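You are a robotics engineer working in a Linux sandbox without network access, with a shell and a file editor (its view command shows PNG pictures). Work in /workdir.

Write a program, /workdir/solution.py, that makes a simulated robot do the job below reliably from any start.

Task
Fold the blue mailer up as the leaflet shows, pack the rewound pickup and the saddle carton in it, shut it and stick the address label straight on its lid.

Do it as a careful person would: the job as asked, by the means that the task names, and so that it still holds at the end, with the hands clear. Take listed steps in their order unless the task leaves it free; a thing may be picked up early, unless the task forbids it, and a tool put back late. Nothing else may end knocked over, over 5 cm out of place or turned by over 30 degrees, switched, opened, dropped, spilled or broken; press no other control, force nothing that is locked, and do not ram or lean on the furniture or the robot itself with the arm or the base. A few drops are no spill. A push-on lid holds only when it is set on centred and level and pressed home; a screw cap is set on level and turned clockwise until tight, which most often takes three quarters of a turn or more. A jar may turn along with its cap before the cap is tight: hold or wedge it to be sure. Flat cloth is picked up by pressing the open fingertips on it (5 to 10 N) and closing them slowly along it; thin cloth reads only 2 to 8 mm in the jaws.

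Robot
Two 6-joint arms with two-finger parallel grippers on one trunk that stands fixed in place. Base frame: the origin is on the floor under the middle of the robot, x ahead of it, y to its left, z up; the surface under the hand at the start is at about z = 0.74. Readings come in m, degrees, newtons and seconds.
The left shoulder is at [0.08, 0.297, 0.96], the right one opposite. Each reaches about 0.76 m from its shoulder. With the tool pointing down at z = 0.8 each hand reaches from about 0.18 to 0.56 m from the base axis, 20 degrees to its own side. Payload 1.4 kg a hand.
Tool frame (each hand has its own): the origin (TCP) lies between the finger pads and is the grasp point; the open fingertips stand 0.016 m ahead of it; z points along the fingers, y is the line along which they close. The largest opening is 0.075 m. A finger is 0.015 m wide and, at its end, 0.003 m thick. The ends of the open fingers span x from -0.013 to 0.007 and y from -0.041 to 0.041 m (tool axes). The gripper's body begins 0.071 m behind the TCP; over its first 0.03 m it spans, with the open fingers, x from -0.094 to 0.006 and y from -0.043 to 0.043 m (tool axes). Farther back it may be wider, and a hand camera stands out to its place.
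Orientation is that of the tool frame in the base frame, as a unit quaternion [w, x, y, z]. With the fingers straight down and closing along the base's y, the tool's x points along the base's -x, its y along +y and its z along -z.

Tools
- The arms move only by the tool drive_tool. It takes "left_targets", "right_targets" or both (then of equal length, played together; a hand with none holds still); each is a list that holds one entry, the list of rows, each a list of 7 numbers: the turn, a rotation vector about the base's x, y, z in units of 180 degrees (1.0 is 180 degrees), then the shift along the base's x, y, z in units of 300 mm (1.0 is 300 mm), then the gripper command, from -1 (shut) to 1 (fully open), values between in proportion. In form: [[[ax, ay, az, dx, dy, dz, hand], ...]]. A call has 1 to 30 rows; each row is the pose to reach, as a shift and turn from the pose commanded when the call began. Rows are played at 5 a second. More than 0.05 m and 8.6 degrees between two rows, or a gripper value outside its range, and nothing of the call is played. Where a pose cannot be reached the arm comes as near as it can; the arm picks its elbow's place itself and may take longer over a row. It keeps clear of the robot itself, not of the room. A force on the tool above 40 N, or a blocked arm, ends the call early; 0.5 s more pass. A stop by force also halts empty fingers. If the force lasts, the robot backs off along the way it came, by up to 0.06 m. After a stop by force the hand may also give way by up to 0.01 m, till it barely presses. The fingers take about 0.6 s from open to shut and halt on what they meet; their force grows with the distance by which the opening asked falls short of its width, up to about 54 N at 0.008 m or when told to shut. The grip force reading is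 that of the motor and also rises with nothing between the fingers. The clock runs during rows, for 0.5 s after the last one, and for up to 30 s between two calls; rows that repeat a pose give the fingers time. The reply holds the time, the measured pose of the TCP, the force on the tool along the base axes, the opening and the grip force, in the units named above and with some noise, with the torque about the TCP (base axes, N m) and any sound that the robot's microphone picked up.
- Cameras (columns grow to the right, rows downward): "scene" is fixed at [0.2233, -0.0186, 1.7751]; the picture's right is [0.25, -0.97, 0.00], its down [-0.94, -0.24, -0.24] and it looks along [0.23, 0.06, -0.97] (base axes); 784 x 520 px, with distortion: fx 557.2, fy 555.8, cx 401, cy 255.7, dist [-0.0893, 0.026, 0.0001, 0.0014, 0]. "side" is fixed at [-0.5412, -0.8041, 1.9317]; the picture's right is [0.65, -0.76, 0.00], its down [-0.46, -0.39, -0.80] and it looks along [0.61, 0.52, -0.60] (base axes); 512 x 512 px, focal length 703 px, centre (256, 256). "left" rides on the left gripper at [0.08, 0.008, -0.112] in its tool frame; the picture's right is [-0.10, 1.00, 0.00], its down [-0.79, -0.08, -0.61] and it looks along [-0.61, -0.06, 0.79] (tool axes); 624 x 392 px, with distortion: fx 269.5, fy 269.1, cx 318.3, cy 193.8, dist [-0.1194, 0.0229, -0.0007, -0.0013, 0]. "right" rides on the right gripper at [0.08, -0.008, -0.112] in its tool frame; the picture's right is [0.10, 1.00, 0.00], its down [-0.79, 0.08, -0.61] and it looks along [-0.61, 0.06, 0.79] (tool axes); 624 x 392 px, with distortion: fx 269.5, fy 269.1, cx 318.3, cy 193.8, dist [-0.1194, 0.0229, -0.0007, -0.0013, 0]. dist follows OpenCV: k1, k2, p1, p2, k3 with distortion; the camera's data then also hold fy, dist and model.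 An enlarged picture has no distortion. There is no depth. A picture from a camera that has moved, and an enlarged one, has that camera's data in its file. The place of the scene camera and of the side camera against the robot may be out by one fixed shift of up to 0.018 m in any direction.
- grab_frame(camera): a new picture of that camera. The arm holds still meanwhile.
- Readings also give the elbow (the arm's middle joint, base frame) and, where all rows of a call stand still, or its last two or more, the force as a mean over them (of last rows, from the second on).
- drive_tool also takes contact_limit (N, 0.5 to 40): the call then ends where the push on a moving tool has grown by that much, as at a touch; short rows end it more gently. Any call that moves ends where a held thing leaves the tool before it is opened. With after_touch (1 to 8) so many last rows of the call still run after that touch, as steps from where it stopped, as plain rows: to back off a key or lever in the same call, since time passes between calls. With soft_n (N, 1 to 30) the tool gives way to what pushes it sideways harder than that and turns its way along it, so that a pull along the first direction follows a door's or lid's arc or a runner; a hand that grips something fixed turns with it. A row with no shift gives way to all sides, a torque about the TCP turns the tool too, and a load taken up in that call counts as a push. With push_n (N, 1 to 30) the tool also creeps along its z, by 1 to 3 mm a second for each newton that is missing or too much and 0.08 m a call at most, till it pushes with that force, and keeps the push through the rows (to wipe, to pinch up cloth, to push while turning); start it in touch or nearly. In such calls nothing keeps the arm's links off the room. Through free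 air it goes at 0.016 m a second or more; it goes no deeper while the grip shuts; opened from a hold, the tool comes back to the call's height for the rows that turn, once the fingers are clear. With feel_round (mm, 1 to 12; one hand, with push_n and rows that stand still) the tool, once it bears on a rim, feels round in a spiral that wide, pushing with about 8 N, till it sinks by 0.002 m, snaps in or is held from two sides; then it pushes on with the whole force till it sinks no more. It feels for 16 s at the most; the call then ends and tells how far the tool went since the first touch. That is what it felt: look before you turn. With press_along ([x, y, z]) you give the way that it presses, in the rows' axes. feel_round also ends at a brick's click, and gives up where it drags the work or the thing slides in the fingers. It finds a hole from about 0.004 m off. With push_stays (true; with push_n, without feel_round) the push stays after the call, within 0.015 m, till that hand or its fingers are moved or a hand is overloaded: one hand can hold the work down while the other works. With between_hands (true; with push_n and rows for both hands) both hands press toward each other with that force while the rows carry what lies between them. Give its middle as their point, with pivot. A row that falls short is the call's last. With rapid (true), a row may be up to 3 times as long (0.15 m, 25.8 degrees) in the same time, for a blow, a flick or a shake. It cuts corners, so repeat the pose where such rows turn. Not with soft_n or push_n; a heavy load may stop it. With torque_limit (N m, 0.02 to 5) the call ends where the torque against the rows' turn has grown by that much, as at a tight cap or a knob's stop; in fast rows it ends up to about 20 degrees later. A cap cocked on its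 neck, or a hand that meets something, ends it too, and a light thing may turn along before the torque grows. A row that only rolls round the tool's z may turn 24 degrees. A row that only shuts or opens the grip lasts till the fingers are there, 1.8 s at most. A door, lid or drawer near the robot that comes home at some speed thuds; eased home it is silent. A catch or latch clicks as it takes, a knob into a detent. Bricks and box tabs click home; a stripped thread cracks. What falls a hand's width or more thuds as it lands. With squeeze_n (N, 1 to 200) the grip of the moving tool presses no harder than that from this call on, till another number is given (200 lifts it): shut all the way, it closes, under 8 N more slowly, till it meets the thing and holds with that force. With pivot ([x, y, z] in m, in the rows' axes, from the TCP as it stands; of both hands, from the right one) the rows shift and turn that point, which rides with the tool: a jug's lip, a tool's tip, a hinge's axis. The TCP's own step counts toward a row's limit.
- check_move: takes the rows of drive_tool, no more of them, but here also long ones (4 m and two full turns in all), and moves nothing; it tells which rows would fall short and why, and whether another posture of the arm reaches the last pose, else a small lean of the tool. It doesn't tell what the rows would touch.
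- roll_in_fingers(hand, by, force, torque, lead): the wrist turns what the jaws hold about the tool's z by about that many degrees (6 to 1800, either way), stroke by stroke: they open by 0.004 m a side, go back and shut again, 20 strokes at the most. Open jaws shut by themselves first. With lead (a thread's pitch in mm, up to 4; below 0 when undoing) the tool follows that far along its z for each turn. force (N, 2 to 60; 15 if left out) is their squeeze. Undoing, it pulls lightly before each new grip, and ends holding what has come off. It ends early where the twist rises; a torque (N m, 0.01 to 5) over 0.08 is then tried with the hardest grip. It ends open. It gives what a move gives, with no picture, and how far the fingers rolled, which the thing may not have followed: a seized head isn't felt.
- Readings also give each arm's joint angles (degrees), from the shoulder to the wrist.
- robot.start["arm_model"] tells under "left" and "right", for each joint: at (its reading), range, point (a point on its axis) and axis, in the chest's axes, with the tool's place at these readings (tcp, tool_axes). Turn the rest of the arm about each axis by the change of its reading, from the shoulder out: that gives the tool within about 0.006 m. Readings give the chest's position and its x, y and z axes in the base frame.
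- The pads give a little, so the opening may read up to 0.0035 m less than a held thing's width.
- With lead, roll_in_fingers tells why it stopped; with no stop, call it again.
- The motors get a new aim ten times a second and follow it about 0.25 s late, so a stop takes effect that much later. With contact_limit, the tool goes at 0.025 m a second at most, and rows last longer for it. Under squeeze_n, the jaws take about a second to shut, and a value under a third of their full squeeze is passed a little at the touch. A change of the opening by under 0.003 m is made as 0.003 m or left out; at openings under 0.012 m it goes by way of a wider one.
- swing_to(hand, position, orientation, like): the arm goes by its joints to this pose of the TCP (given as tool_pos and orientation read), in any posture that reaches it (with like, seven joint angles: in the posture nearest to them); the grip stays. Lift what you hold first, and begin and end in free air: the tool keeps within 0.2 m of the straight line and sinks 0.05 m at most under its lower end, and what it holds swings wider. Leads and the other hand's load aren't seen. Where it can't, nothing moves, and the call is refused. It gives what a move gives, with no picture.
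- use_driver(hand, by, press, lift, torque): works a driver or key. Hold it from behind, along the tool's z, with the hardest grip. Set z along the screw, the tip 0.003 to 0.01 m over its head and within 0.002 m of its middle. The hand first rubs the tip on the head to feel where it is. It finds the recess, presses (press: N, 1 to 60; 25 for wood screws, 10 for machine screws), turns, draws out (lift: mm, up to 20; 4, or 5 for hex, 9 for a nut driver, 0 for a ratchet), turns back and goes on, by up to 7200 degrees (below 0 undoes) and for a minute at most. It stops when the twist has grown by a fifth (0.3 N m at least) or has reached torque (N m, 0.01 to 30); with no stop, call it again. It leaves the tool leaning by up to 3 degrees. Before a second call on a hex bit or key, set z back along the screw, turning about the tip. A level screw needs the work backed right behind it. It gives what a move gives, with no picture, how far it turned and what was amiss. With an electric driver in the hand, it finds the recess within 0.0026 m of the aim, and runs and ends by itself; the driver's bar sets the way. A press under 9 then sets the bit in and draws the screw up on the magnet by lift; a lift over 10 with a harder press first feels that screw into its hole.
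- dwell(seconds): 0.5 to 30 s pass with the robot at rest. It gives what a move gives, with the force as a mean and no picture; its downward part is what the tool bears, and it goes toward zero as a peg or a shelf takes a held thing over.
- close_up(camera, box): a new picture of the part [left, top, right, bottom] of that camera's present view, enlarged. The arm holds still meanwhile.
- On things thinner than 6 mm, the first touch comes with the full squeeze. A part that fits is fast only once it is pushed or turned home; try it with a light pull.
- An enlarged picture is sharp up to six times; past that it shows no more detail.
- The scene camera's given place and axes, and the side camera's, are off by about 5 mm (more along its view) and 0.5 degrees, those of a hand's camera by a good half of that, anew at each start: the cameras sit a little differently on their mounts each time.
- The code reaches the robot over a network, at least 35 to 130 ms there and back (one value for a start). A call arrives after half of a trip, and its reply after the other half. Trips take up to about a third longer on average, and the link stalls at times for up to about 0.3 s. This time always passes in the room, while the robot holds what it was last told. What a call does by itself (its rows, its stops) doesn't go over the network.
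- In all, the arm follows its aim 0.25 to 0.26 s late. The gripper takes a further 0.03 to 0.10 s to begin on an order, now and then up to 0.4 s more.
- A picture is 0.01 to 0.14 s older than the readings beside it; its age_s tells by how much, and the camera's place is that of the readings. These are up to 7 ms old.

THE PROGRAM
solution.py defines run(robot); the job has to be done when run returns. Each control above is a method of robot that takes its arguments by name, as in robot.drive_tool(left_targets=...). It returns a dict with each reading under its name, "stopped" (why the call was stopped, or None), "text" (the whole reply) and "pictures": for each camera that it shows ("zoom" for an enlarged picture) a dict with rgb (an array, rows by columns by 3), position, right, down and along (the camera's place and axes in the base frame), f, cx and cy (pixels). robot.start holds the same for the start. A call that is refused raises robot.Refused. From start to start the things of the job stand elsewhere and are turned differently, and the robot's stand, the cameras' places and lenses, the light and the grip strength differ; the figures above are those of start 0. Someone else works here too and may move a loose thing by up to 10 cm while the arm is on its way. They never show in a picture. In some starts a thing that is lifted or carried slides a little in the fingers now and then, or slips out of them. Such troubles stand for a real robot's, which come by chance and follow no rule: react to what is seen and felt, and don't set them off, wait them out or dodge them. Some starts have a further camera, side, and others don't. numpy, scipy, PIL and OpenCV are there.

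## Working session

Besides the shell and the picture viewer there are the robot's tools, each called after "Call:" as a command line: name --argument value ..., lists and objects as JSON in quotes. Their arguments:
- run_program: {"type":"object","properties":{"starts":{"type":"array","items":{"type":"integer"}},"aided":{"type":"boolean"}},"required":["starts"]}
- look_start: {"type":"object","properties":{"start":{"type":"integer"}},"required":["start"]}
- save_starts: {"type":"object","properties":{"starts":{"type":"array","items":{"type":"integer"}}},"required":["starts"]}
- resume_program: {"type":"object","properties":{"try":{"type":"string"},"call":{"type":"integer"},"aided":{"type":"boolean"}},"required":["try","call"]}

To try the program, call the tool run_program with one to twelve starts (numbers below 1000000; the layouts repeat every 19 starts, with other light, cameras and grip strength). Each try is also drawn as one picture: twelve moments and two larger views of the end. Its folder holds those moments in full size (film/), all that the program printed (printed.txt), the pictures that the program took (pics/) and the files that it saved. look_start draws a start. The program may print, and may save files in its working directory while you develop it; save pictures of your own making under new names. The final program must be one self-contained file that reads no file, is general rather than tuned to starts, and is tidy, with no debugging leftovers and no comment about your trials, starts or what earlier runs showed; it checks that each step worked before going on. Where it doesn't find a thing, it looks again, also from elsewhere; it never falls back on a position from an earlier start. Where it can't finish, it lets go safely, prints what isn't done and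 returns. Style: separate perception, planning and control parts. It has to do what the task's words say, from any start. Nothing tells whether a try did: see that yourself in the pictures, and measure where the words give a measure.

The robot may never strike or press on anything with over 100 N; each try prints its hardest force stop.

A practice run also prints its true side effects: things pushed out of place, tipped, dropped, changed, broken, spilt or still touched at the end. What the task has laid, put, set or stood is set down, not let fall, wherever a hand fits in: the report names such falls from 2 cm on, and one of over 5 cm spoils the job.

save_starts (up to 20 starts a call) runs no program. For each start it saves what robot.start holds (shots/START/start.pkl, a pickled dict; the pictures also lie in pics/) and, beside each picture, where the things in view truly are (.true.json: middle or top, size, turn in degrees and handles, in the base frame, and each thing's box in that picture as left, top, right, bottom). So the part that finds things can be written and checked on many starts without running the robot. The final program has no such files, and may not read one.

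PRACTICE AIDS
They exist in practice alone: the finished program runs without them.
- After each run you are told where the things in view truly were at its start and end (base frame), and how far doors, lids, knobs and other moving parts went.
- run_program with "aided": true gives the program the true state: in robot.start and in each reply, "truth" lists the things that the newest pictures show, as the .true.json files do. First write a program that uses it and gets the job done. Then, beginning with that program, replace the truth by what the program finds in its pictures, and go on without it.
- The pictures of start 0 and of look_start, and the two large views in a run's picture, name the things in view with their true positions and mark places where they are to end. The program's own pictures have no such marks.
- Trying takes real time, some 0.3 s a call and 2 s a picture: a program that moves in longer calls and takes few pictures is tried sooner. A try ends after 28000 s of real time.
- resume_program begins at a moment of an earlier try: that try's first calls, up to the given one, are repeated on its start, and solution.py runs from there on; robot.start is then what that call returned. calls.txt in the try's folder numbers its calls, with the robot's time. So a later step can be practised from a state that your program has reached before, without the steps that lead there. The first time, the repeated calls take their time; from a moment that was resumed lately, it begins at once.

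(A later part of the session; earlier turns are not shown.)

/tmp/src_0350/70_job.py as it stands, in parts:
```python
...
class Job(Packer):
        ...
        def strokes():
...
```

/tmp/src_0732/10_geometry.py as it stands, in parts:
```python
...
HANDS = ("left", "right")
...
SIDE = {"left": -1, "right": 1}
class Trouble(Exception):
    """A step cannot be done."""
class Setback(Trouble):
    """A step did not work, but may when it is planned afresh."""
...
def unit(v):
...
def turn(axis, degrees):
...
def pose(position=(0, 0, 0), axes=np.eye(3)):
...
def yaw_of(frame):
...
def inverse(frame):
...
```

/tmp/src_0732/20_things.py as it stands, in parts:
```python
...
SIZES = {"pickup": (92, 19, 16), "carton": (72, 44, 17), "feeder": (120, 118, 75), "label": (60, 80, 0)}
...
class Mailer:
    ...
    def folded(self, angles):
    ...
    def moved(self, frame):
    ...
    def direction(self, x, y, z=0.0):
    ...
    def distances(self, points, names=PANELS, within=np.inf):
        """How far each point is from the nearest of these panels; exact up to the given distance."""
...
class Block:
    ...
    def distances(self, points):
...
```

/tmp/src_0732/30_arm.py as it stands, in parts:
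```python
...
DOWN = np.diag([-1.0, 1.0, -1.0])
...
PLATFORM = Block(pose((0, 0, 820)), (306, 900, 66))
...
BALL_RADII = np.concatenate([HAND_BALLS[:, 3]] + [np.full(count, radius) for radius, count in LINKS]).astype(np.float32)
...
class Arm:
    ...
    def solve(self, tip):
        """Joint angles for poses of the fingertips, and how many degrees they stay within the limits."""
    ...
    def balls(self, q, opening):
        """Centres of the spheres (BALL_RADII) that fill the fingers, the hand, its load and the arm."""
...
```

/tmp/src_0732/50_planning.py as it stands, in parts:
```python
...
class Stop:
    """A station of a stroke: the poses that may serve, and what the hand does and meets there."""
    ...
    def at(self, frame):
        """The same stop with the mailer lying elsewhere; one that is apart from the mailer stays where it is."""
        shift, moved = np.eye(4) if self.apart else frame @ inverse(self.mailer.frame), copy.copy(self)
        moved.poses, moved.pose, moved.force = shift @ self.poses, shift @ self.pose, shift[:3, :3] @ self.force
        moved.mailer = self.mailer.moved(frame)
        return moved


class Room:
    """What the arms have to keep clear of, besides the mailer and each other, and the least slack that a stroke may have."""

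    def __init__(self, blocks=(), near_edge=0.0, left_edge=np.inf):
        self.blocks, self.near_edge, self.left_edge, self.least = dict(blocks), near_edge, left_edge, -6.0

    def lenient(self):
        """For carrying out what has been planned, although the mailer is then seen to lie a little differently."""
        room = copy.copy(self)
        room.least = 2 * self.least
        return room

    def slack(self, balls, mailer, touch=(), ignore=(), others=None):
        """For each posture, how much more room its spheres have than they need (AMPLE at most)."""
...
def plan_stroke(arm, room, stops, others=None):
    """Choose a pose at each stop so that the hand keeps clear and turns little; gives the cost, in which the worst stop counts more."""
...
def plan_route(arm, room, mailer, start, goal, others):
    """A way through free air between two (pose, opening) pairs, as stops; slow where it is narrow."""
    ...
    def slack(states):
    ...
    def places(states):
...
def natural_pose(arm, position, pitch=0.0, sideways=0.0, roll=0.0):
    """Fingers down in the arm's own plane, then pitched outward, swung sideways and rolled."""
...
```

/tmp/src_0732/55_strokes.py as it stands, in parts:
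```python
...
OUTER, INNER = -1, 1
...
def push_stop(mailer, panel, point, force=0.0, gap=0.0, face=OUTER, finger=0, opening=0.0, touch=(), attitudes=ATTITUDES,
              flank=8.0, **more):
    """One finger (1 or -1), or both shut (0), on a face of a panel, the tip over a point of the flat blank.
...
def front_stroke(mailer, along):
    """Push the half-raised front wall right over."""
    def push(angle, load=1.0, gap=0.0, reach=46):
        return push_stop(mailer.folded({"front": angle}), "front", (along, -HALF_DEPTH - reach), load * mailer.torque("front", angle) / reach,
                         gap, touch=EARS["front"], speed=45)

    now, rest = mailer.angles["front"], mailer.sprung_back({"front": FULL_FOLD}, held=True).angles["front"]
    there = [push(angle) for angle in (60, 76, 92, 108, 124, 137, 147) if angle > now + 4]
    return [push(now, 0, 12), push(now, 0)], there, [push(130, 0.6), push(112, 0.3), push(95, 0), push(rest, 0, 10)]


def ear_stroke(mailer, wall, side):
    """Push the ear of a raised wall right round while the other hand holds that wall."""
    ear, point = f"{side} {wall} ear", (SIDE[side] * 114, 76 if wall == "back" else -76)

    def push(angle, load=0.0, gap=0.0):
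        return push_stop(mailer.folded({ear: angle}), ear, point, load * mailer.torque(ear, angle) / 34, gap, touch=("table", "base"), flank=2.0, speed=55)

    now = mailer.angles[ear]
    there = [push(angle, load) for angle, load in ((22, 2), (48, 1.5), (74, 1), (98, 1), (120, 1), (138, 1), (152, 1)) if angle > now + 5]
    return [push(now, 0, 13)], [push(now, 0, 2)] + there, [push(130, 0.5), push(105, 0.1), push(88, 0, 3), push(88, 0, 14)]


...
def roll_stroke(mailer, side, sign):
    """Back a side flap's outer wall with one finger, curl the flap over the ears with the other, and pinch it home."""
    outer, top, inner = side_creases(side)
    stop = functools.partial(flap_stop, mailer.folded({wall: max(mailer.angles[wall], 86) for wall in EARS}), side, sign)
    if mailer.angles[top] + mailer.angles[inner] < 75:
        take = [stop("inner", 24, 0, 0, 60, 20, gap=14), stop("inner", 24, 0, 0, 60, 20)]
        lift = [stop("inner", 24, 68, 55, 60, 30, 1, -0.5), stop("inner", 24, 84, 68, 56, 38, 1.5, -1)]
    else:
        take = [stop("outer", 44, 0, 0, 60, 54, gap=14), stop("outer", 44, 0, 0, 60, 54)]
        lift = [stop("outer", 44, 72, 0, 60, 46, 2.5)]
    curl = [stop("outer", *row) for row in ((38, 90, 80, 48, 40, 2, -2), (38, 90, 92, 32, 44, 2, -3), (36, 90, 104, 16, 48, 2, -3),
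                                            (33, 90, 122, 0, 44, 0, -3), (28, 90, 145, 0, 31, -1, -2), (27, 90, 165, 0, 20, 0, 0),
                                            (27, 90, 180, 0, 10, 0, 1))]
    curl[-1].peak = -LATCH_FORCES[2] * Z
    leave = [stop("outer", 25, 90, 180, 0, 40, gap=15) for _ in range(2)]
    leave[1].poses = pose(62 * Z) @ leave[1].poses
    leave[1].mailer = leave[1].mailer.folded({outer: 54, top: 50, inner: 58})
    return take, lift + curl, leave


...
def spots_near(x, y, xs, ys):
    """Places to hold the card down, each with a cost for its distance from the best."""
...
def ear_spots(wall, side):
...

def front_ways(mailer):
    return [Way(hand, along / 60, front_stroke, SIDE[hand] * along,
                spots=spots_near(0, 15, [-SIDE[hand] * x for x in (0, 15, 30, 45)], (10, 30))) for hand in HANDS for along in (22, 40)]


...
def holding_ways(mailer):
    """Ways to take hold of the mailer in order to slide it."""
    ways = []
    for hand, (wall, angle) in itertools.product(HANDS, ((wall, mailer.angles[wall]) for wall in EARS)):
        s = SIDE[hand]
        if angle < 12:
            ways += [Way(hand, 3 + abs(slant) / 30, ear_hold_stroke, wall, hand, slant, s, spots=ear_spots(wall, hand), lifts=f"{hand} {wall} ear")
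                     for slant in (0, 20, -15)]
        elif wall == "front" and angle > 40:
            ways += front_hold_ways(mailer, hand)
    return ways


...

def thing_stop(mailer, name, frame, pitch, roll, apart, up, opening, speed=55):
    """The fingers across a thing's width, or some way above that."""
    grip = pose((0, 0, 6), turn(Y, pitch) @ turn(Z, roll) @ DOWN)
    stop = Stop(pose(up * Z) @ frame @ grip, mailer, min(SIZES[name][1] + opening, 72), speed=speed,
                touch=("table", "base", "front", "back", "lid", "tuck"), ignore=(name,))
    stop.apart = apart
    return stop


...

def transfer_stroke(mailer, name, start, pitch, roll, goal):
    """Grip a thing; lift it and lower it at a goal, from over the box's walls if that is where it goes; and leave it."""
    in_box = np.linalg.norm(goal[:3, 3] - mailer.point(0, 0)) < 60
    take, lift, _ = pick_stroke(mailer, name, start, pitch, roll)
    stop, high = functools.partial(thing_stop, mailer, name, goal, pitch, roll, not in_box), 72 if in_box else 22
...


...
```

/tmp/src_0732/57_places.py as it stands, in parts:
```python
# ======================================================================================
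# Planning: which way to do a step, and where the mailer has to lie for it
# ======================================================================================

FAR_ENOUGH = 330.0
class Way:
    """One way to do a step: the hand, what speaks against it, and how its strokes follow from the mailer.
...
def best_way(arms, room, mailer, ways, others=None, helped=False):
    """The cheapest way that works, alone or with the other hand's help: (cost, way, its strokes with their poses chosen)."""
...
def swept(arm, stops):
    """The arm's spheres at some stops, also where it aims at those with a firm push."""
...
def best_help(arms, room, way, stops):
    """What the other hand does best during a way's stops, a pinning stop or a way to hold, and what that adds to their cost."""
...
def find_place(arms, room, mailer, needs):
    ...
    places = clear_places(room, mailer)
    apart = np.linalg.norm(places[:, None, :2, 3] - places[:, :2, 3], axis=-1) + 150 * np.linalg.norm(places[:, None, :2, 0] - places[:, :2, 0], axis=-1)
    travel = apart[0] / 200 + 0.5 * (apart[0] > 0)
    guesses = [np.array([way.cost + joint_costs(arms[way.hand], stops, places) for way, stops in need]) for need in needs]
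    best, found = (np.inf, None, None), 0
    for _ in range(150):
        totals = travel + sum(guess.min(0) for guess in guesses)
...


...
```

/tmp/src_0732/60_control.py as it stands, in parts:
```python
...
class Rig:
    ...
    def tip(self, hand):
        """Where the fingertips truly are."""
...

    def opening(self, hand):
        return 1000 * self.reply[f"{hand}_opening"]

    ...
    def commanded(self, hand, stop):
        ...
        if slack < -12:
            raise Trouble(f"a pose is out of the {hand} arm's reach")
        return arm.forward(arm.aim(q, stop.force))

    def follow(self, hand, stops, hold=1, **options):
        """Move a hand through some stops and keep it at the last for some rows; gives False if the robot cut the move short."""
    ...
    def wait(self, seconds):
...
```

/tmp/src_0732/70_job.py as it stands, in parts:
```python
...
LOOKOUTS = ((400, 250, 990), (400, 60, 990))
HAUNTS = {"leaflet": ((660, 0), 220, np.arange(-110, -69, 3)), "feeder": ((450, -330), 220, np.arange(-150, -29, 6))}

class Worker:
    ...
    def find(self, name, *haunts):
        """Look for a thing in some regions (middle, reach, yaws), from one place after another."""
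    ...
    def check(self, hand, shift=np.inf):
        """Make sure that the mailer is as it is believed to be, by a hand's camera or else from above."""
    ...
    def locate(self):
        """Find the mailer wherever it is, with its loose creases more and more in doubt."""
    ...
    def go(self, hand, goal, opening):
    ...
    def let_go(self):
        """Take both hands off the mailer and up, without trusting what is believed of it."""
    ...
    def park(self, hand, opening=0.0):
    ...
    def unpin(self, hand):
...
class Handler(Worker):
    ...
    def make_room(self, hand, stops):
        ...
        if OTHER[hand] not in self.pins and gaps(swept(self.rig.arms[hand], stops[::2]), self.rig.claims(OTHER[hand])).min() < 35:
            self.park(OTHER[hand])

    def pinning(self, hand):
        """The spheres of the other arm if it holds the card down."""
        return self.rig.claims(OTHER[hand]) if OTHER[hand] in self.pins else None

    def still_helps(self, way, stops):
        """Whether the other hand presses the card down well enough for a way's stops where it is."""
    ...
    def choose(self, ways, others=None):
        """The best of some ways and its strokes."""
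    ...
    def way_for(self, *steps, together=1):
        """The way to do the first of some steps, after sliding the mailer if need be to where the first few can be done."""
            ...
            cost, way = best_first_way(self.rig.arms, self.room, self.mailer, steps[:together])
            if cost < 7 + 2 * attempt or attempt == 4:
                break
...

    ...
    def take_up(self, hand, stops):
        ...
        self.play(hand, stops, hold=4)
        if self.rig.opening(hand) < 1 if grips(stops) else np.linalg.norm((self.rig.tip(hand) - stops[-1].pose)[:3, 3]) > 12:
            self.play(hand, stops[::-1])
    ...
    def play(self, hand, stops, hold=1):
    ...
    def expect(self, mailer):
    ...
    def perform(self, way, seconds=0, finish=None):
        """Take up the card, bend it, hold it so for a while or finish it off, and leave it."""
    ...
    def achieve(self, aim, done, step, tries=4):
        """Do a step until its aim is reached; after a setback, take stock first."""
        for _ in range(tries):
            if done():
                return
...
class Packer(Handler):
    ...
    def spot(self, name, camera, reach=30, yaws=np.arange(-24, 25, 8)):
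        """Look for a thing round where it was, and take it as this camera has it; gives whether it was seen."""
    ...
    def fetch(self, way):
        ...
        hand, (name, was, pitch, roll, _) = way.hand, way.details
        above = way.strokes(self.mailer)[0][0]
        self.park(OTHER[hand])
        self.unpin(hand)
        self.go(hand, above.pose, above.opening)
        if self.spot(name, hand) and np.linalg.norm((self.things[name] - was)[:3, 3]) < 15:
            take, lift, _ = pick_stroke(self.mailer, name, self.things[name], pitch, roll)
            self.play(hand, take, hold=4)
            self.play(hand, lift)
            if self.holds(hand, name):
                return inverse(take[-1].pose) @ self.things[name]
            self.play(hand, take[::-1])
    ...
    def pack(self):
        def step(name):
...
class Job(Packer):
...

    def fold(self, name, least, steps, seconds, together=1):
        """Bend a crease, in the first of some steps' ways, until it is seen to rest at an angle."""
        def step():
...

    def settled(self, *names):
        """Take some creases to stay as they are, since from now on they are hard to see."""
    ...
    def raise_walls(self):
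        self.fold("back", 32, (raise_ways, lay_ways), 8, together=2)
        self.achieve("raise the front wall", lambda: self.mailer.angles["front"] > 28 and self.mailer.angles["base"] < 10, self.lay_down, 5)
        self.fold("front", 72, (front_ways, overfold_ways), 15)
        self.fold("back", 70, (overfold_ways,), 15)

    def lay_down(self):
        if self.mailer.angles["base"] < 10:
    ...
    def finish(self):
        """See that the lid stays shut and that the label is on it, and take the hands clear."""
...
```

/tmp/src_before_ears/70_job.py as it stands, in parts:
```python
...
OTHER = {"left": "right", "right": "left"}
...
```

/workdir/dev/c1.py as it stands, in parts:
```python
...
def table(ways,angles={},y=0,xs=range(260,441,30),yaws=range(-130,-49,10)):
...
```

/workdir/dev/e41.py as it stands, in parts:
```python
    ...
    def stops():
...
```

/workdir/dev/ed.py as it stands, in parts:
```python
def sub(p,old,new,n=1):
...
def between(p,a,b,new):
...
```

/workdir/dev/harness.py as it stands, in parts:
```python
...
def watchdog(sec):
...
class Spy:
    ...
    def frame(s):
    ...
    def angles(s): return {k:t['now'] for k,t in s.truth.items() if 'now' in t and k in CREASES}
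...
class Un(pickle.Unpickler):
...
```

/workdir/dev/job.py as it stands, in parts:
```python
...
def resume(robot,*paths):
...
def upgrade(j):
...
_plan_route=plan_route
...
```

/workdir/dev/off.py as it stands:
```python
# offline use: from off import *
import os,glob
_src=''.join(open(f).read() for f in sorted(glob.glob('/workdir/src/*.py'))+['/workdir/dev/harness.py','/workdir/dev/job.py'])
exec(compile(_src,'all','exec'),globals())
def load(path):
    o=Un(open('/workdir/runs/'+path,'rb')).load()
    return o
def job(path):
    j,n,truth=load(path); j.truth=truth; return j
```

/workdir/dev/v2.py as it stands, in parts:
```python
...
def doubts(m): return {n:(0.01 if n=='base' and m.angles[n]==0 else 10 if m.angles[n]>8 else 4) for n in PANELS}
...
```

```bash
cd /workdir; python3 - <<'E'
import sys
sys.path.insert(0,'dev')
from ed import *
S='src/55_strokes.py'; J='src/70_job.py'
between(S,'def thing_stop(','def transfer_stroke(','''def thing_stop(mailer, name, frame, pitch, roll, apart, up, opening, speed=55, leans=(0,)):
    """The fingers across a thing's width, or some way above that. Fingers that lean to one side tilt the thing as they shut."""
    grips = np.array([pose((0, 0, 6), turn(X, lean) @ turn(Y, pitch) @ turn(Z, roll) @ DOWN) for lean in leans])
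    stop = Stop(pose(up * Z) @ frame @ grips, mailer, min(SIZES[name][1] + opening, 72), speed=speed, cost=np.square(leans) / 16,
                touch=("table", "base", "front", "back", "lid", "tuck"), ignore=(name,))
    stop.apart = apart
    return stop


def pick_stroke(mailer, name, start, pitch, roll):
    stop = functools.partial(thing_stop, mailer, name, start, pitch, roll, True, leans=(0, 4, -4, 8, -8))
    return [stop(55, 30), stop(25, 30), stop(0, 30, 40), stop(0, -7, 30)], [stop(22, -7)], []


''')
sub(J,'''        above = way.strokes(self.mailer)[0][0]
        self.park(OTHER[hand])
        self.unpin(hand)
        self.go(hand, above.pose, above.opening)
        if self.spot(name, hand) and np.linalg.norm((self.things[name] - was)[:3, 3]) < 15:
            take, lift, _ = pick_stroke(self.mailer, name, self.things[name], pitch, roll)
''','''        self.park(OTHER[hand])
        self.unpin(hand)
        above = self.choose([way])[1][0][0]
        self.go(hand, above.pose, above.opening)
        if self.spot(name, hand) and np.linalg.norm((self.things[name] - was)[:3, 3]) < 15:
            take, lift, _ = self.choose([Way(hand, 0, pick_stroke, name, self.things[name], pitch, roll)])[1]
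''')
sub(J,"return inverse(take[-1].pose) @ self.things[name]","return inverse(take[-1].poses[0]) @ self.things[name]")
sub('src/60_control.py','''raise Trouble(f"a pose is out of the {hand} arm's reach")''','''raise Setback(f"a pose is out of the {hand} arm's reach")''')
sub(J,'"leaflet": ((660, 0), 220,','"leaflet": ((530, -50), 220,')
# flatten
sub(S,'''def ear_stroke(mailer, wall, side):''','''def flatten_stroke(mailer, side):
    """Press a bent ear of the half-raised front wall back, since it would prop that wall up."""
    ear, front = f"{side} front ear", mailer.angles["front"]

    def push(angle, give=0.0, force=0.0, gap=0.0):
        return push_stop(mailer.folded({ear: angle, "front": front - give}), ear, (SIDE[side] * 116, -80), force, gap, INNER,
                         touch=("table", "front"), flank=2.0, speed=45)

    now = mailer.angles[ear]
    return [push(now, gap=14)], [push(now, gap=2), push(now / 2, 4, 0.5), push(-8, 12, 1.2)], [push(5), push(5, gap=14)]


def ear_stroke(mailer, wall, side):''')
sub(S,'''def front_ways(mailer):
    return [Way(hand, along / 60, front_stroke, SIDE[hand] * along,
                spots=spots_near(0, 15, [-SIDE[hand] * x for x in (0, 15, 30, 45)], (10, 30))) for hand in HANDS for along in (22, 40)]
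''','''def base_spots(hand):
    return spots_near(0, 15, [-SIDE[hand] * x for x in (0, 15, 30, 45)], (10, 30))


def flatten_ways(mailer, side):
    return [Way(side, 0, flatten_stroke, side, spots=base_spots(side), pushes=True)]


def front_ways(mailer):
    return [Way(hand, along / 60, front_stroke, SIDE[hand] * along, spots=base_spots(hand)) for hand in HANDS for along in (22, 40)]
''')
sub(S,'''Way(hand, 3 + abs(slant) / 30, ear_hold_stroke, wall, hand, slant, s, spots=ear_spots(wall, hand), lifts=f"{hand} {wall} ear")
                     for slant in (0, 20, -15)]''','''Way(hand, 3 + 2 * (wall == "front") + abs(slant) / 30, ear_hold_stroke, wall, hand, slant, s, spots=ear_spots(wall, hand),
                         lifts=f"{hand} {wall} ear") for slant in (0, 20, -15)]''')
sub(J,'''        self.fold("front", 72, (front_ways, overfold_ways), 15)
        self.fold("back", 70, (overfold_ways,), 15)
''','''        for _ in range(2):
            for side in HANDS:
                self.achieve(f"flatten the {side} front ear", lambda: self.mailer.angles[f"{side} front ear"] < 12 or self.mailer.angles["front"] > 72,
                             lambda: self.perform(self.way_for(functools.partial(flatten_ways, side=side), front_ways), 6))
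            self.fold("front", 72, (front_ways, overfold_ways), 15)
            self.fold("back", 70, (overfold_ways,), 15)
''')
E
sed -n '/def perform/,/self.check(hand)$/p' src/70_job.py; grep -n "class Setback" -A3 -B4 src/*.py; cat dev/mk.sh; cat dev/full.py; grep -n "def upgrade" -A14 dev/*.py
```

```text
    def perform(self, way, seconds=0, finish=None):
        """Take up the card, bend it, hold it so for a while or finish it off, and leave it."""
        hand, other = way.hand, OTHER[way.hand]
        if way.lifts:
            self.loosen(way.lifts)
        slides = not np.allclose(way.strokes(self.mailer)[-1][-1].mailer.frame, self.mailer.frame)
        self.unpin(hand)
        self.help_with(way)
        self.approach(hand, sum(self.choose([way], None if slides else self.pinning(hand))[1], []))
        take, there, back = self.choose([way], None if slides else self.pinning(hand))[1]
        with self.tilted(hand) if way.tilts else contextlib.nullcontext():
            self.take_up(hand, take)
        if slides:
            self.park(other)
        holding = self.pins[other][0] if way.pushes and way.holds else None
        before = self.mailer
        arrived = self.push(hand, there, holding) if way.pushes else self.play(hand, there)
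        if grips(take) and self.rig.opening(hand) < 1:
            raise Setback("the card slipped out of the fingers")
        if seconds:
            self.rig.wait(seconds)
        if finish:
            finish(hand, there[-1])
        if holding:
            self.rig.follow(other, [holding], hold=0)
        self.play(hand, back)
        if holding and not arrived:
            self.expect(before)
        self.check(hand)
src/10_geometry.py-24-class Trouble(Exception):
src/10_geometry.py-25-    """A step cannot be done."""
src/10_geometry.py-26-
src/10_geometry.py-27-
src/10_geometry.py:28:class Setback(Trouble):
src/10_geometry.py-29-    """A step did not work, but may when it is planned afresh."""
src/10_geometry.py-30-
src/10_geometry.py-31-
#!/bin/bash
cd /workdir; cat src/*.py dev/harness.py dev/job.py "$@" > solution.py; python3 -m py_compile solution.py; date +%T
def run(robot):
    watchdog(3600); do(Job(robot))
dev/job.py:151:def upgrade(j):
dev/job.py-152-    for a in j.rig.arms.values(): a.__dict__.setdefault('shift',np.zeros(3))
dev/job.py-153-    j.every=99; j.rig.unsure=set(HANDS); j.room.least=-6.0
dev/job.py-154-
dev/job.py-155-_plan_route=plan_route
dev/job.py-156-def plan_route(*a):
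dev/job.py-157-    t=time.time()
dev/job.py-158-    try: return _plan_route(*a)
dev/job.py-159-    except Trouble:
dev/job.py-160-        with open(f'route_{int(time.time())%10000}.pkl','wb') as f: Pk(f).dump(a)
dev/job.py-161-        raise
dev/job.py-162-    finally:
dev/job.py-163-        if time.time()-t>3: print(f'route took {time.time()-t:.0f}s')
dev/job.py-164-def peek(j,hand):
dev/job.py-165-    """dev: a side view of the box with a free hand"""
```

```bash
cd /workdir; python3 - <<'E'
import sys
sys.path.insert(0,'dev')
from ed import *
S='src/55_strokes.py'; J='src/70_job.py'
between(J,'        arrived = self.push(hand, there, holding) if way.pushes','        self.check(hand)\n\n    def achieve','''        if way.pushes:
            arrived = self.push(hand, there, holding)
        else:
            self.play(hand, there)
            arrived = grips(take) or self.rig.short_of(hand, there[-1]) < 20
        if grips(take) and self.rig.opening(hand) < 1:
            raise Setback("the card slipped out of the fingers")
        if arrived and seconds:
            self.rig.wait(seconds)
        if arrived and finish:
            finish(hand, there[-1])
        if holding:
            self.rig.follow(other, [holding], hold=0)
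        self.play(hand, back)
        if not arrived:
            self.expect(before)
''')
sub(J,"else np.linalg.norm((self.rig.tip(hand) - stops[-1].pose)[:3, 3]) > 12:","else self.rig.short_of(hand, stops[-1]) > 12:")
sub('src/60_control.py','''    def opening(self, hand):''','''    def short_of(self, hand, stop):
        return np.linalg.norm((self.tip(hand) - stop.pose)[:3, 3])

    def opening(self, hand):''')
between(J,'    def fold(self, name, least','    def settled(','''    def bend(self, name, steps, seconds, together=1):
        """Bend a crease in the first of some steps' ways, and see where it comes to rest."""
        self.perform(self.way_for(*steps, together=together), seconds)
        if self.doubts[name] > 9:
            self.locate()

    def fold(self, name, least, *how):
        """Bend a crease until it rests at an angle."""
        self.achieve(f"fold the {name}", lambda: self.mailer.angles[name] > least, lambda: self.bend(name, *how), 5)

''')
between(J,'        self.fold("back", 32,','    def lay_down(','''        self.fold("back", 32, (raise_ways, lay_ways), 8, 2)
        self.achieve("raise the front wall", lambda: self.mailer.angles["front"] > 28 and self.mailer.angles["base"] < 10, self.lay_down, 5)
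        for _ in range(2):
            self.achieve("fold the front", lambda: self.mailer.angles["front"] > 72, self.overfold_front, 5)
            self.fold("back", 70, (overfold_ways,), 15)

    def overfold_front(self):
        for side in HANDS:
            if self.mailer.angles[f"{side} front ear"] > 10:
                self.bend(f"{side} front ear", (functools.partial(flatten_ways, side=side), front_ways), 6)
        self.bend("front", (front_ways, overfold_ways), 15)

''')
E
sed -n '/    def bend/,/def lay_down/p' src/70_job.py; sed -n '/def perform/,/def achieve/p' src/70_job.py | tail -12
cat > dev/r.py <<'E'
def run(robot):
    watchdog(900); j=resume(robot,'112_start59/ck_109.pkl'); j.loud=1; j.raise_walls()
E
dev/mk.sh dev/r.py
```

```text
    def bend(self, name, steps, seconds, together=1):
        """Bend a crease in the first of some steps' ways, and see where it comes to rest."""
        self.perform(self.way_for(*steps, together=together), seconds)
        if self.doubts[name] > 9:
            self.locate()

    def fold(self, name, least, *how):
        """Bend a crease until it rests at an angle."""
        self.achieve(f"fold the {name}", lambda: self.mailer.angles[name] > least, lambda: self.bend(name, *how), 5)

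    def settled(self, *names):
        """Take some creases to stay as they are, since from now on they are hard to see."""
        self.fast |= {name: self.mailer.angles[name] for name in names}

    def raise_walls(self):
        self.fold("back", 32, (raise_ways, lay_ways), 8, 2)
        self.achieve("raise the front wall", lambda: self.mailer.angles["front"] > 28 and self.mailer.angles["base"] < 10, self.lay_down, 5)
        for _ in range(2):
            self.achieve("fold the front", lambda: self.mailer.angles["front"] > 72, self.overfold_front, 5)
            self.fold("back", 70, (overfold_ways,), 15)

    def overfold_front(self):
        for side in HANDS:
            if self.mailer.angles[f"{side} front ear"] > 10:
                self.bend(f"{side} front ear", (functools.partial(flatten_ways, side=side), front_ways), 6)
        self.bend("front", (front_ways, overfold_ways), 15)

    def lay_down(self):
        if arrived and seconds:
            self.rig.wait(seconds)
        if arrived and finish:
            finish(hand, there[-1])
        if holding:
            self.rig.follow(other, [holding], hold=0)
        self.play(hand, back)
        if not arrived:
            self.expect(before)
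        self.check(hand)

    def achieve(self, aim, done, step, tries=4):
08:15:09
```

Call:
resume_program --try "112_start59" --call 109 --aided true

```text
start 59: the program crashed; ended at 462 s after 57 calls; force stops 0; side effects: none; picture: runs/113_start59/film.png
truly, at the start (base frame, m): blue mailer middle [0.294, 0.069, 0.741], turned -58.0 degrees; rewound pickup middle [0.482, 0.354, 0.748], turned -13.0 degrees; blue mailer inside top [0.297, 0.071, 0.743], turned -58.0 degrees; saddle carton middle [0.517, 0.279, 0.748], turned 140.0 degrees; address label middle [0.398, -0.275, 0.815], turned -72.0 degrees; blue mailer right front ear middle [0.281, -0.06, 0.741], turned to -0.0 degrees (shut 90.0, open 0.0); blue mailer front wall middle [0.226, 0.026, 0.741], turned to 0.0 degrees (shut 90.0, open 0.0); blue mailer right outer wall middle [0.353, -0.027, 0.741], turned to -0.0 degrees (shut 90.0, open 0.0); blue mailer right wall top middle [0.371, -0.054, 0.741], turned to -0.0 degrees (shut 90.0, open 0.0); blue mailer right inner wall middle [0.387, -0.081, 0.741], turned to -0.0 degrees (shut 90.0, open 0.0); blue mailer right back ear middle [0.415, 0.024, 0.741], turned to 0.0 degrees (shut 90.0, open 0.0); blue mailer back wall middle [0.363, 0.111, 0.741], turned to -0.0 degrees (shut 90.0, open 0.0); blue mailer left front ear middle [0.173, 0.114, 0.741], turned to -0.0 degrees (shut 90.0, open 0.0); blue mailer left back ear middle [0.307, 0.197, 0.741], turned to 0.0 degrees (shut 90.0, open 0.0); blue mailer left lid wing middle [0.381, 0.232, 0.741], turned to 0.0 degrees (shut 90.0, open 0.0); blue mailer left outer wall middle [0.235, 0.164, 0.741], turned to -0.0 degrees (shut 90.0, open 0.0)
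truly, at the end (base frame, m): blue mailer middle [0.354, 0.043, 0.741], turned -110.0 degrees; rewound pickup middle [0.482, 0.354, 0.748], turned -13.0 degrees; blue mailer inside top [0.357, 0.041, 0.743], turned -110.0 degrees; saddle carton middle [0.583, 0.312, 0.748], turned 136.0 degrees; address label middle [0.398, -0.275, 0.815], turned -72.0 degrees; machine head middle [0.36, -0.441, 0.763], turned -86.0 degrees; machine head middle [0.359, -0.495, 0.763], turned -96.0 degrees; machine head middle [0.36, -0.545, 0.763], turned -87.0 degrees; machine head middle [0.36, -0.598, 0.763], turned -93.0 degrees; label feeder middle [0.439, -0.262, 0.777], turned -72.0 degrees; ukulele neck middle [0.26, -0.652, 0.767], turned -90.0 degrees; neck stand middle [0.26, -0.668, 0.748], turned -90.0 degrees; bush nut middle [0.345, -0.675, 0.752], turned -90.0 degrees; bush washer middle [0.383, -0.675, 0.757], turned -90.0 degrees; blue mailer left front ear middle [0.32, 0.164, 0.759], turned to 0.0 degrees (shut 90.0, open 0.0); blue mailer left inner wall middle [0.414, 0.208, 0.742], turned to -0.0 degrees (shut 90.0, open 0.0)
truly, parts that move: blue mailer right front ear turns from 90 (shut) to 0 (open) degrees: -0 at the start, -4.2 to 45.9 on the way, 5.2 at the end; blue mailer front wall turns from 90 (shut) to 0 (open) degrees: 0 at the start, 0 to 96.7 on the way, 38.3 at the end; blue mailer right outer wall turns from 90 (shut) to 0 (open) degrees: -0 at the start, -0.1 to 0.3 on the way, 0 at the end; blue mailer right wall top turns from 90 (shut) to 0 (open) degrees: -0 at the start, -0 to 0.3 on the way, 0.3 at the end; blue mailer right inner wall turns from 90 (shut) to 0 (open) degrees: -0 at the start, -0 to -0 on the way, -0 at the end;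 blue mailer right back ear turns from 90 (shut) to 0 (open) degrees: 0 at the start, 0 to 0 on the way, 0 at the end; blue mailer back wall turns from 90 (shut) to 0 (open) degrees: -0 at the start, -0 to 99.3 on the way, 48.9 at the end; blue mailer left front ear turns from 90 (shut) to 0 (open) degrees: -0 at the start, -0 to -0 on the way, 0 at the end
-6] F[0,1,19] o0.0 M[0,1]y-0t0 
WAY right front_stroke[22] (351,41,-110) 24@-120c20 24@-90c21 36@-70c22 24@-60c23
route took 4s
Trying again to fold the front: no free way for the right arm.
[134] seen s d[-1,1,1]y-0 front=39 back=48 lbe=5 rfe=5
cost 2.9
[136] seen l d[1,-1,-1]y0 front=38 back=47 lbe=5 rfe=5
[137] pin 24@180c-156  l[-3,27,-1] e[-3,-3,-6] F[0,1,19] o0.0 M[0,0]y-0t0 
WAY right front_stroke[22] (351,41,-110) 24@-120c20 24@-90c21 36@-70c22 24@-60c23
route took 3s
Trying again to fold the front: no free way for the right arm.
[142] seen s d[-1,1,1]y-0 front=39 back=48 lbe=5 rfe=5
cost 2.8
[144] seen l d[0,-1,-1]y0 front=37 back=47 lbe=5 rfe=6
[145] pin 24@180c-156  l[-3,27,-1] e[-3,-3,-6] F[1,1,20] o0.0 M[0,0]y-0t0 
WAY right front_stroke[22] (351,41,-110) 24@-120c20 24@-90c21 36@-70c22 24@-60c23
route took 3s
Trying again to fold the front: no free way for the right arm.
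[150] seen s d[0,1,1]y-0 front=39 back=48 lbe=5 rfe=5
cost 2.8
[152] seen l d[1,-1,-1]y0 front=37 back=47 lbe=5 rfe=5
[153] pin 24@180c-156  l[-5,26,-1] e[-5,-4,-6] F[0,-2,20] o0.0 M[0,0]y-0t0 
WAY right front_stroke[22] (351,41,-110) 24@-120c20 24@-90c21 36@-70c22 24@-60c23
route took 3s
Trying again to fold the front: no free way for the right arm.
[158] seen s d[-1,1,1]y-0 front=39 back=48 lbe=5 rfe=5
cost 2.8
[160] seen l d[0,-1,-1]y0 front=38 back=47 lbe=5 rfe=5
[161] pin 24@180c-156  l[-3,27,-1] e[-3,-3,-6] F[0,1,20] o0.0 M[0,0]y-0t0 
WAY right front_stroke[22] (351,41,-110) 24@-120c20 24@-90c21 36@-70c22 24@-60c23
route took 3s
Trying again to fold the front: no free way for the right arm.
[166] seen s d[0,1,1]y-0 front=39 back=48 lbe=5 rfe=5
Traceback (most recent call last):
  File "solution.py", line 2947, in run
    watchdog(900); j=resume(robot,'112_start59/ck_109.pkl'); j.loud=1; j.raise_walls()
                                                                       ~~~~~~~~~~~~~^^
  File "solution.py", line 2547, in raise_walls
    self.achieve("fold the front", lambda: self.mailer.angles["front"] > 72, self.overfold_front, 5)
    ~~~~~~~~~~~~^^^^^^^^^^^^^^^^^^^^^^^^^^^^^^^^^^^^^^^^^^^^^^^^^^^^^^^^^^^^^^^^^^^^^^^^^^^^^^^^^^^^
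  File "solution.py", line 2423, in achieve
    raise Trouble(f"could not {aim}")
<run_path>.Trouble: could not fold the front
```

```bash
cd /workdir; head -32 runs/113_start59/printed.txt | cut -c1-200; ls runs/113_start59; python3 - <<'E'
import sys,glob,time
sys.path.insert(0,'/workdir/dev')
from off import *
f=sorted(glob.glob('runs/113_start59/route_*.pkl'))[0]
arm,room,mailer,start,goal,others=Un(open(f,'rb')).load()
for tip,o in (start,goal):
    q,js=arm.solve(tip); b=arm.balls(q[None],o)
    print((inverse(mailer.frame)@tip)[:3,3].round(),tip[:3,3].round(),np.degrees(q).round(),round(float(js)),'room',room.slack(b,mailer),'w others',room.slack(b,mailer,others=others), 'plat',(PLATFORM.distances(b[0])-BALL_RADII).min())
E
```

```text
from 112_start59/ck_109.pkl
cost 0.7
[112] seen l d[-2,-4,-1]y0 front=51 back=48 lbe=5 rfe=22
[113] pin 24@-150c-67  l[-2,4,-3] e[-2,-6,-7] F[0,-1,19] o0.0 M[0,1]y-0t0 
WAY right flatten_stroke['right'] (351,41,-110) 12@90c-90
[116] seen r d[0,-1,1]y-0 front=51 back=48 lbe=5 rfe=23
[117] 1/1 r[106,-44,43] e[1,0,-1] F[-2,2,0] o0.0 M[0,1]y-0t0 
[118] push 0.0N r[111,-52,37] e[1,0,-1] F[-1,2,0] o0.0 M[0,1]y-0t0 
[119] push 0.4N r[115,-61,31] e[1,0,-1] F[-5,4,-2] o0.0 M[0,1]y-0t0 rfe=10/12 front=44/47
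[120] push 1.0N r[115,-72,22] e[-1,2,3] F[0,2,1] o0.0 M[0,1]y-0t0 rfe=-4/-8 front=38/39
[121] push 2.1N r[115,-73,21] e[-1,0,2] F[0,1,1] o0.0 M[0,1]y-0t0 rfe=-4/-8 front=35/39
[123] 2/2 r[116,-53,35] e[2,-1,-3] F[-1,-2,-2] o0.0 M[0,1]y-0t0 rfe=5/5 front=38/51
[124] seen r d[0,3,0]y-0 front=39 back=49 lbe=5 rfe=5
CK 124 124
cost 2.8
[128] seen l d[1,-2,-1]y0 front=38 back=47 lbe=5 rfe=5
[129] pin 24@180c-156  l[-3,27,-1] e[-3,-3,-6] F[0,1,19] o0.0 M[0,1]y-0t0 
WAY right front_stroke[22] (351,41,-110) 24@-120c20 24@-90c21 36@-70c22 24@-60c23
route took 4s
Trying again to fold the front: no free way for the right arm.
[134] seen s d[-1,1,1]y-0 front=39 back=48 lbe=5 rfe=5
cost 2.9
[136] seen l d[1,-1,-1]y0 front=38 back=47 lbe=5 rfe=5
[137] pin 24@180c-156  l[-3,27,-1] e[-3,-3,-6] F[0,1,19] o0.0 M[0,0]y-0t0 
WAY right front_stroke[22] (351,41,-110) 24@-120c20 24@-90c21 36@-70c22 24@-60c23
route took 3s
Trying again to fold the front: no free way for the right arm.
[142] seen s d[-1,1,1]y-0 front=39 back=48 lbe=5 rfe=5
cost 2.8
[144] seen l d[0,-1,-1]y0 front=37 back=47 lbe=5 rfe=6
[145] pin 24@180c-156  l[-3,27,-1] e[-3,-3,-6] F[1,1,20] o0.0 M[0,0]y-0t0 
WAY right front_stroke[22] (351,41,-110) 24@-120c20 24@-90c21 36@-70c22 24@-60c23
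calls.txt
ck_124.pkl
film
film.png
pics
printed.txt
route_6679.pkl
route_6704.pkl
route_6727.pkl
route_6749.pkl
route_6772.pkl
solution.py
views
[459. 114. 260.] [ 303. -429.  999.] [-28.  -2.  98.  70.  90.   1.] 18 room [25.] w others [25.] plat 66.83246
[  22. -106.    6.] [244.  56. 745.] [ 73.  66.  61.  67. 110. -17.] 21 room [1.8] w others [1.8] plat 19.224075
```

```bash
cd /workdir; cat > /tmp/rt.py <<'E'
import sys,glob,time
sys.path.insert(0,'/workdir/dev')
from off import *
f=sorted(glob.glob('runs/113_start59/route_*.pkl'))[0]
arm,room,mailer,start,goal,others=Un(open(f,'rb')).load()
try: print(len(_plan_route(arm,room,mailer,start,goal,None)))
except Exception as e: print(repr(e))
tip=goal[0]
for name,w in dict(back=-tip[:3,2],up=Z,outY=mailer.direction(0,-1,0),upout=unit(mailer.direction(0,-0.5,1)),X=mailer.direction(1,0,0.3)).items():
    P=np.array([pose(a*w)@tip for a in (0,5,10,15,20,30,45,70,100)]); q,js=arm.solve(P); b=arm.balls(q,0)
    print(name,js.round(),room.slack(b,mailer).round(1),room.slack(b,mailer,others=others).round(1),[round(float((PLATFORM.distances(x)-BALL_RADII).min())) for x in b])
E
python3 /tmp/rt.py; grep -h "route took" -B1 runs/112_start*/log.txt runs/106_start*/log.txt | cut -c1-120 | head -40; cat dev/off.py | head -20
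```

```text
NameError("name '_plan_route' is not defined")
back [21. 20. 19. 18. 17. 15. 12.  5. -4.] [ 1.8  3.9  2.6  1.3 -0.  -2.7 -6.6 -5.2 12.6] [  1.8   1.6  -3.2  -7.9 -12.7 -22.   -6.6 -58.8 -74. ] [19, 18, 17, 15, 14, 11, 7, 9, 27]
up [21. 21. 20. 19. 19. 17. 15. 11.  5.] [ 1.8  4.7  3.8  2.9  2.1  2.7  5.2 12.7 25. ] [  1.8   2.6  -1.1  -4.7  -8.1 -14.5 -25.  -37.3 -55.2] [19, 19, 19, 19, 19, 19, 19, 27, 49]
outY [21. 21. 20. 20. 20. 19. 18. 15. 11.] [  1.8   0.5  -4.2  -8.9 -13.6 -23.  -37.1 -59.3 -61.7] [  1.8   0.5  -4.2  -8.9 -13.6 -23.  -37.1 -59.3 -61.7] [19, 15, 10, 5, 0, -9, -23, -45, -48]
upout [21. 20. 20. 19. 18. 17. 14. 10.  4.] [  1.8   3.1   1.   -1.1  -3.2  -7.4 -13.7 -11.9  -0.4] [  1.8   2.   -2.5  -6.9 -11.2  -7.4 -13.7 -11.9 -68.3] [19, 17, 15, 13, 11, 7, 0, 2, 14]
X [21. 22. 23. 25. 25. 27. 30. 33. 36.] [  1.8   3.3   1.8   0.2  -1.5  -4.9 -10.  -18.4 -28.6] [  1.8   3.3   1.8   0.2  -1.5  -4.9 -10.  -18.4 -28.6] [19, 18, 16, 14, 12, 9, 4, -4, -15]
WAY right front_stroke[22] (352,42,-109) 12@-90c22 24@-60c23 36@-70c22 24@-60c23
route took 9s
--
WAY right front_stroke[40] (369,-86,-100) 24@-120c20 24@-90c21 36@-90c19
route took 3s
--
WAY right front_stroke[40] (370,136,-99) 12@-90c22 24@-60c23 36@-50c26
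route took 3s
--
WAY right front_stroke[40] (369,-60,-100) 24@-120c20 24@-90c21 36@-90c19
route took 5s
--
WAY right front_stroke[22] (369,2,-100) 24@-120c20 24@-90c21 36@-70c22
route took 4s
--
WAY right ear_stroke['front','right'] (360,86,-100) 36@-10c-130 24@-30c-134 24@-0c-132
route took 3s
# offline use: from off import *
import os,glob
_src=''.join(open(f).read() for f in sorted(glob.glob('/workdir/src/*.py'))+['/workdir/dev/harness.py','/workdir/dev/job.py'])
exec(compile(_src,'all','exec'),globals())
def load(path):
    o=Un(open('/workdir/runs/'+path,'rb')).load()
    return o
def job(path):
    j,n,truth=load(path); j.truth=truth; return j
```

```bash
cd /workdir; python3 - <<'E'
import sys
sys.path.insert(0,'dev')
from ed import *
S='src/55_strokes.py'; J='src/70_job.py'; P='src/50_planning.py'; L='src/57_places.py'
sub(P,'''        moved.mailer = self.mailer.moved(frame)
        return moved
''','''        moved.mailer = self.mailer.moved(frame)
        return moved

    def above(self, height):
        higher = copy.copy(self)
        higher.poses, higher.pose = pose(height * Z) @ self.poses, pose(height * Z) @ self.pose
        return higher
''')
sub(P,'''        self.blocks, self.near_edge, self.left_edge, self.least = dict(blocks), near_edge, left_edge, -6.0
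''','''        self.blocks, self.near_edge, self.left_edge, self.least = dict(blocks), near_edge, left_edge, -6.0
        self.shunned = []

    def dislike(self, places):
        """What speaks against some places for the mailer: the setbacks that the present step has had near them."""
        return sum(3.5 * (apartness(places, frame) < 45) for frame in self.shunned)
''')
sub(P,'''class Room:''','''def apartness(a, b):
    """How far the mailer's rim moves between two places on the table."""
    return np.linalg.norm((a - b)[..., :2, 3], axis=-1) + 150 * np.linalg.norm((a - b)[..., :2, 0], axis=-1)


class Room:''')
between(L,'    apart = np.linalg.norm(places[:, None','    guesses =','''    apart = apartness(places[:, None], places)
    travel = apart[0] / 200 + 0.5 * (apart[0] > 0) + room.dislike(places)
''')
sub(J,"if cost < 7 + 2 * attempt or attempt == 4:","if cost + self.room.dislike(self.mailer.frame) < 7 + 2 * attempt or attempt == 4:")
between(J,'''        for _ in range(tries):
            if done():''','''

# ======================================================================================
# The job: folding, packing''','''        self.room.shunned = []
        for _ in range(tries):
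            if done():
                return
            try:
                step()
            except Setback as setback:
                print(f"Trying again to {aim}: {setback}.")
                self.let_go()
                self.locate()
                self.room.shunned.append(self.mailer.frame)
        if not done():
            raise Trouble(f"could not {aim}")
''')
sub(J,'''"""Do a step until its aim is reached; after a setback, take stock first."""''','''"""Do a step until its aim is reached; after a setback, take stock first, and after several, try it elsewhere."""''')
sub(S,'''    return [push(now, 0, 12), push(now, 0)], there, [push(130, 0.6)''','''    return [push(now, 0, 12).above(45), push(now, 0, 12), push(now, 0)], there, [push(130, 0.6)''')
sub(S,'''    leave = [stop("outer", 25, 90, 180, 0, 40, gap=15) for _ in range(2)]
    leave[1].poses = pose(62 * Z) @ leave[1].poses
    leave[1].mailer = leave[1].mailer.folded({outer: 54, top: 50, inner: 58})
''','''    leave = [stop("outer", 25, 90, 180, 0, 40, gap=15).above(height) for height in (0, 62)]
    leave[1].mailer = leave[1].mailer.folded({outer: 54, top: 50, inner: 58})
''')
sub(S,'push(now / 2, 4, 0.5), push(-8, 12, 1.2)], [push(5), push(5, gap=14)]','push(now / 2, 3, 0.5), push(-7, 8, 1.2)], [push(5, 6), push(5, 6, gap=14)]')
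sub(S,'elif wall == "front" and angle > 40:','elif wall == "front" and angle > 32:')
sub('dev/job.py',"j.every=99;","j.every=99; j.room.__dict__.setdefault('shunned',[]);")
E
sed -n '/def achieve/,/^class Packer/p' src/70_job.py; cat > /tmp/fr.py <<'E'
import sys,glob,time,re
sys.path.insert(0,'/workdir/dev')
from off import *
for d in sorted(glob.glob('runs/112_start*'))+sorted(glob.glob('runs/106_start*'))[:4]:
    t=open(d+'/log.txt').read(); i=t.find('front_stroke')
    if i<0: continue
    ck=re.findall(r'CK (\d+)',t[:i])[-1]
    j=job(f'{d[5:]}/ck_{ck}.pkl'); upgrade(j); t0=time.time()
    c,w,st=best_way(j.rig.arms,j.room,j.mailer,front_ways(j.mailer),helped=True)
    o=f'{d} {j.mailer.frame[:2,3].round()} {yaw_of(j.mailer.frame):.0f} cost {c:.1f} was {re.findall("cost (.*)",t[:i])[-1]}'
    if w:
        stops=sum(st,[]); pin=best_help(j.rig.arms,j.room,w,stops)[1]; oth=swept(j.rig.arms[OTHER[w.hand]],[pin]); arm=j.rig.arms[w.hand]
        plan_stroke(arm,j.room,stops,oth); t0=time.time()
        try: plan_route(arm,j.room,j.mailer,(natural_pose(arm,(300,-SIDE[w.hand]*430,1000),14),0),(stops[0].pose,0),oth); o+=f' route {time.time()-t0:.1f}'
        except Exception as e: o+=repr(e)
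    print(o,flush=True)
E
python3 /tmp/fr.py; rm -f route_*.pkl
```

```text
    def achieve(self, aim, done, step, tries=4):
        """Do a step until its aim is reached; after a setback, take stock first, and after several, try it elsewhere."""
        self.room.shunned = []
        for _ in range(tries):
            if done():
                return
            try:
                step()
            except Setback as setback:
                print(f"Trying again to {aim}: {setback}.")
                self.let_go()
                self.locate()
                self.room.shunned.append(self.mailer.frame)
        if not done():
            raise Trouble(f"could not {aim}")


# ======================================================================================
# The job: folding, packing and labelling
# ======================================================================================

class Packer(Handler):
runs/112_start57 [436.  60.] -81 cost 2.7 was 2.7 route 0.0
runs/112_start59 [354.  38.] -110 cost 2.7 was 2.7 route 0.1
runs/112_start61 [368.  23.] -101 cost 2.9 was 2.9 route 0.1
runs/112_start62 [353. 123.] -71 cost 2.8 was 2.8 route 0.0
runs/112_start63 [371. -83.] -100 cost 3.1 was 3.1 route 0.0
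runs/112_start65 [372. 138.] -99 cost 3.0 was 3.0 route 0.0
runs/112_start68 [371. -79.] -101 cost 3.0 was 3.0 route 0.0
runs/112_start73 [393. -60.] -98 cost 1.9 was 2.0 route 0.0
runs/112_start74 [372. -83.] -101 cost 3.1 was 3.1 route 0.1
runs/106_start38 [450.  80.] -90 cost 2.4 was 2.5 route 0.0
runs/106_start39 [351. -81.] -101 cost 2.9 was 2.8 route 0.1
runs/106_start41 [370. -79.] -103 cost 2.3 was 2.3 route 0.0
runs/106_start45 [367.  24.] -101 cost 2.6 was 2.6 route 0.1
```

```bash
cd /workdir; python3 - <<'E'
import sys
sys.path.insert(0,'dev')
from ed import *
J='src/70_job.py'; P='src/50_planning.py'
between(J,'''        self.room.shunned = []
        for _ in range(tries):''','''        if not done():
            raise Trouble(f"could not {aim}")''','''        places = []
        for _ in range(tries):
            if done():
                return
            self.room.shunned = places
            try:
                step()
            except Setback as setback:
                print(f"Trying again to {aim}: {setback}.")
                self.let_go()
                self.locate()
            places.append(self.mailer.frame)
''')
sub(P,'3.5 * (apartness','3 * (apartness')
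sub(P,"the setbacks that the present step has had near them.","how often the present step has failed near them.")
E
cat > dev/r.py <<'E'
def run(robot):
    watchdog(900); j=resume(robot,'112_start59/ck_109.pkl','112_start57/ck_410.pkl')
    if j.fast: j.pack()
    else: j.raise_walls()
E
dev/mk.sh dev/r.py
```

```text
08:22:58
```

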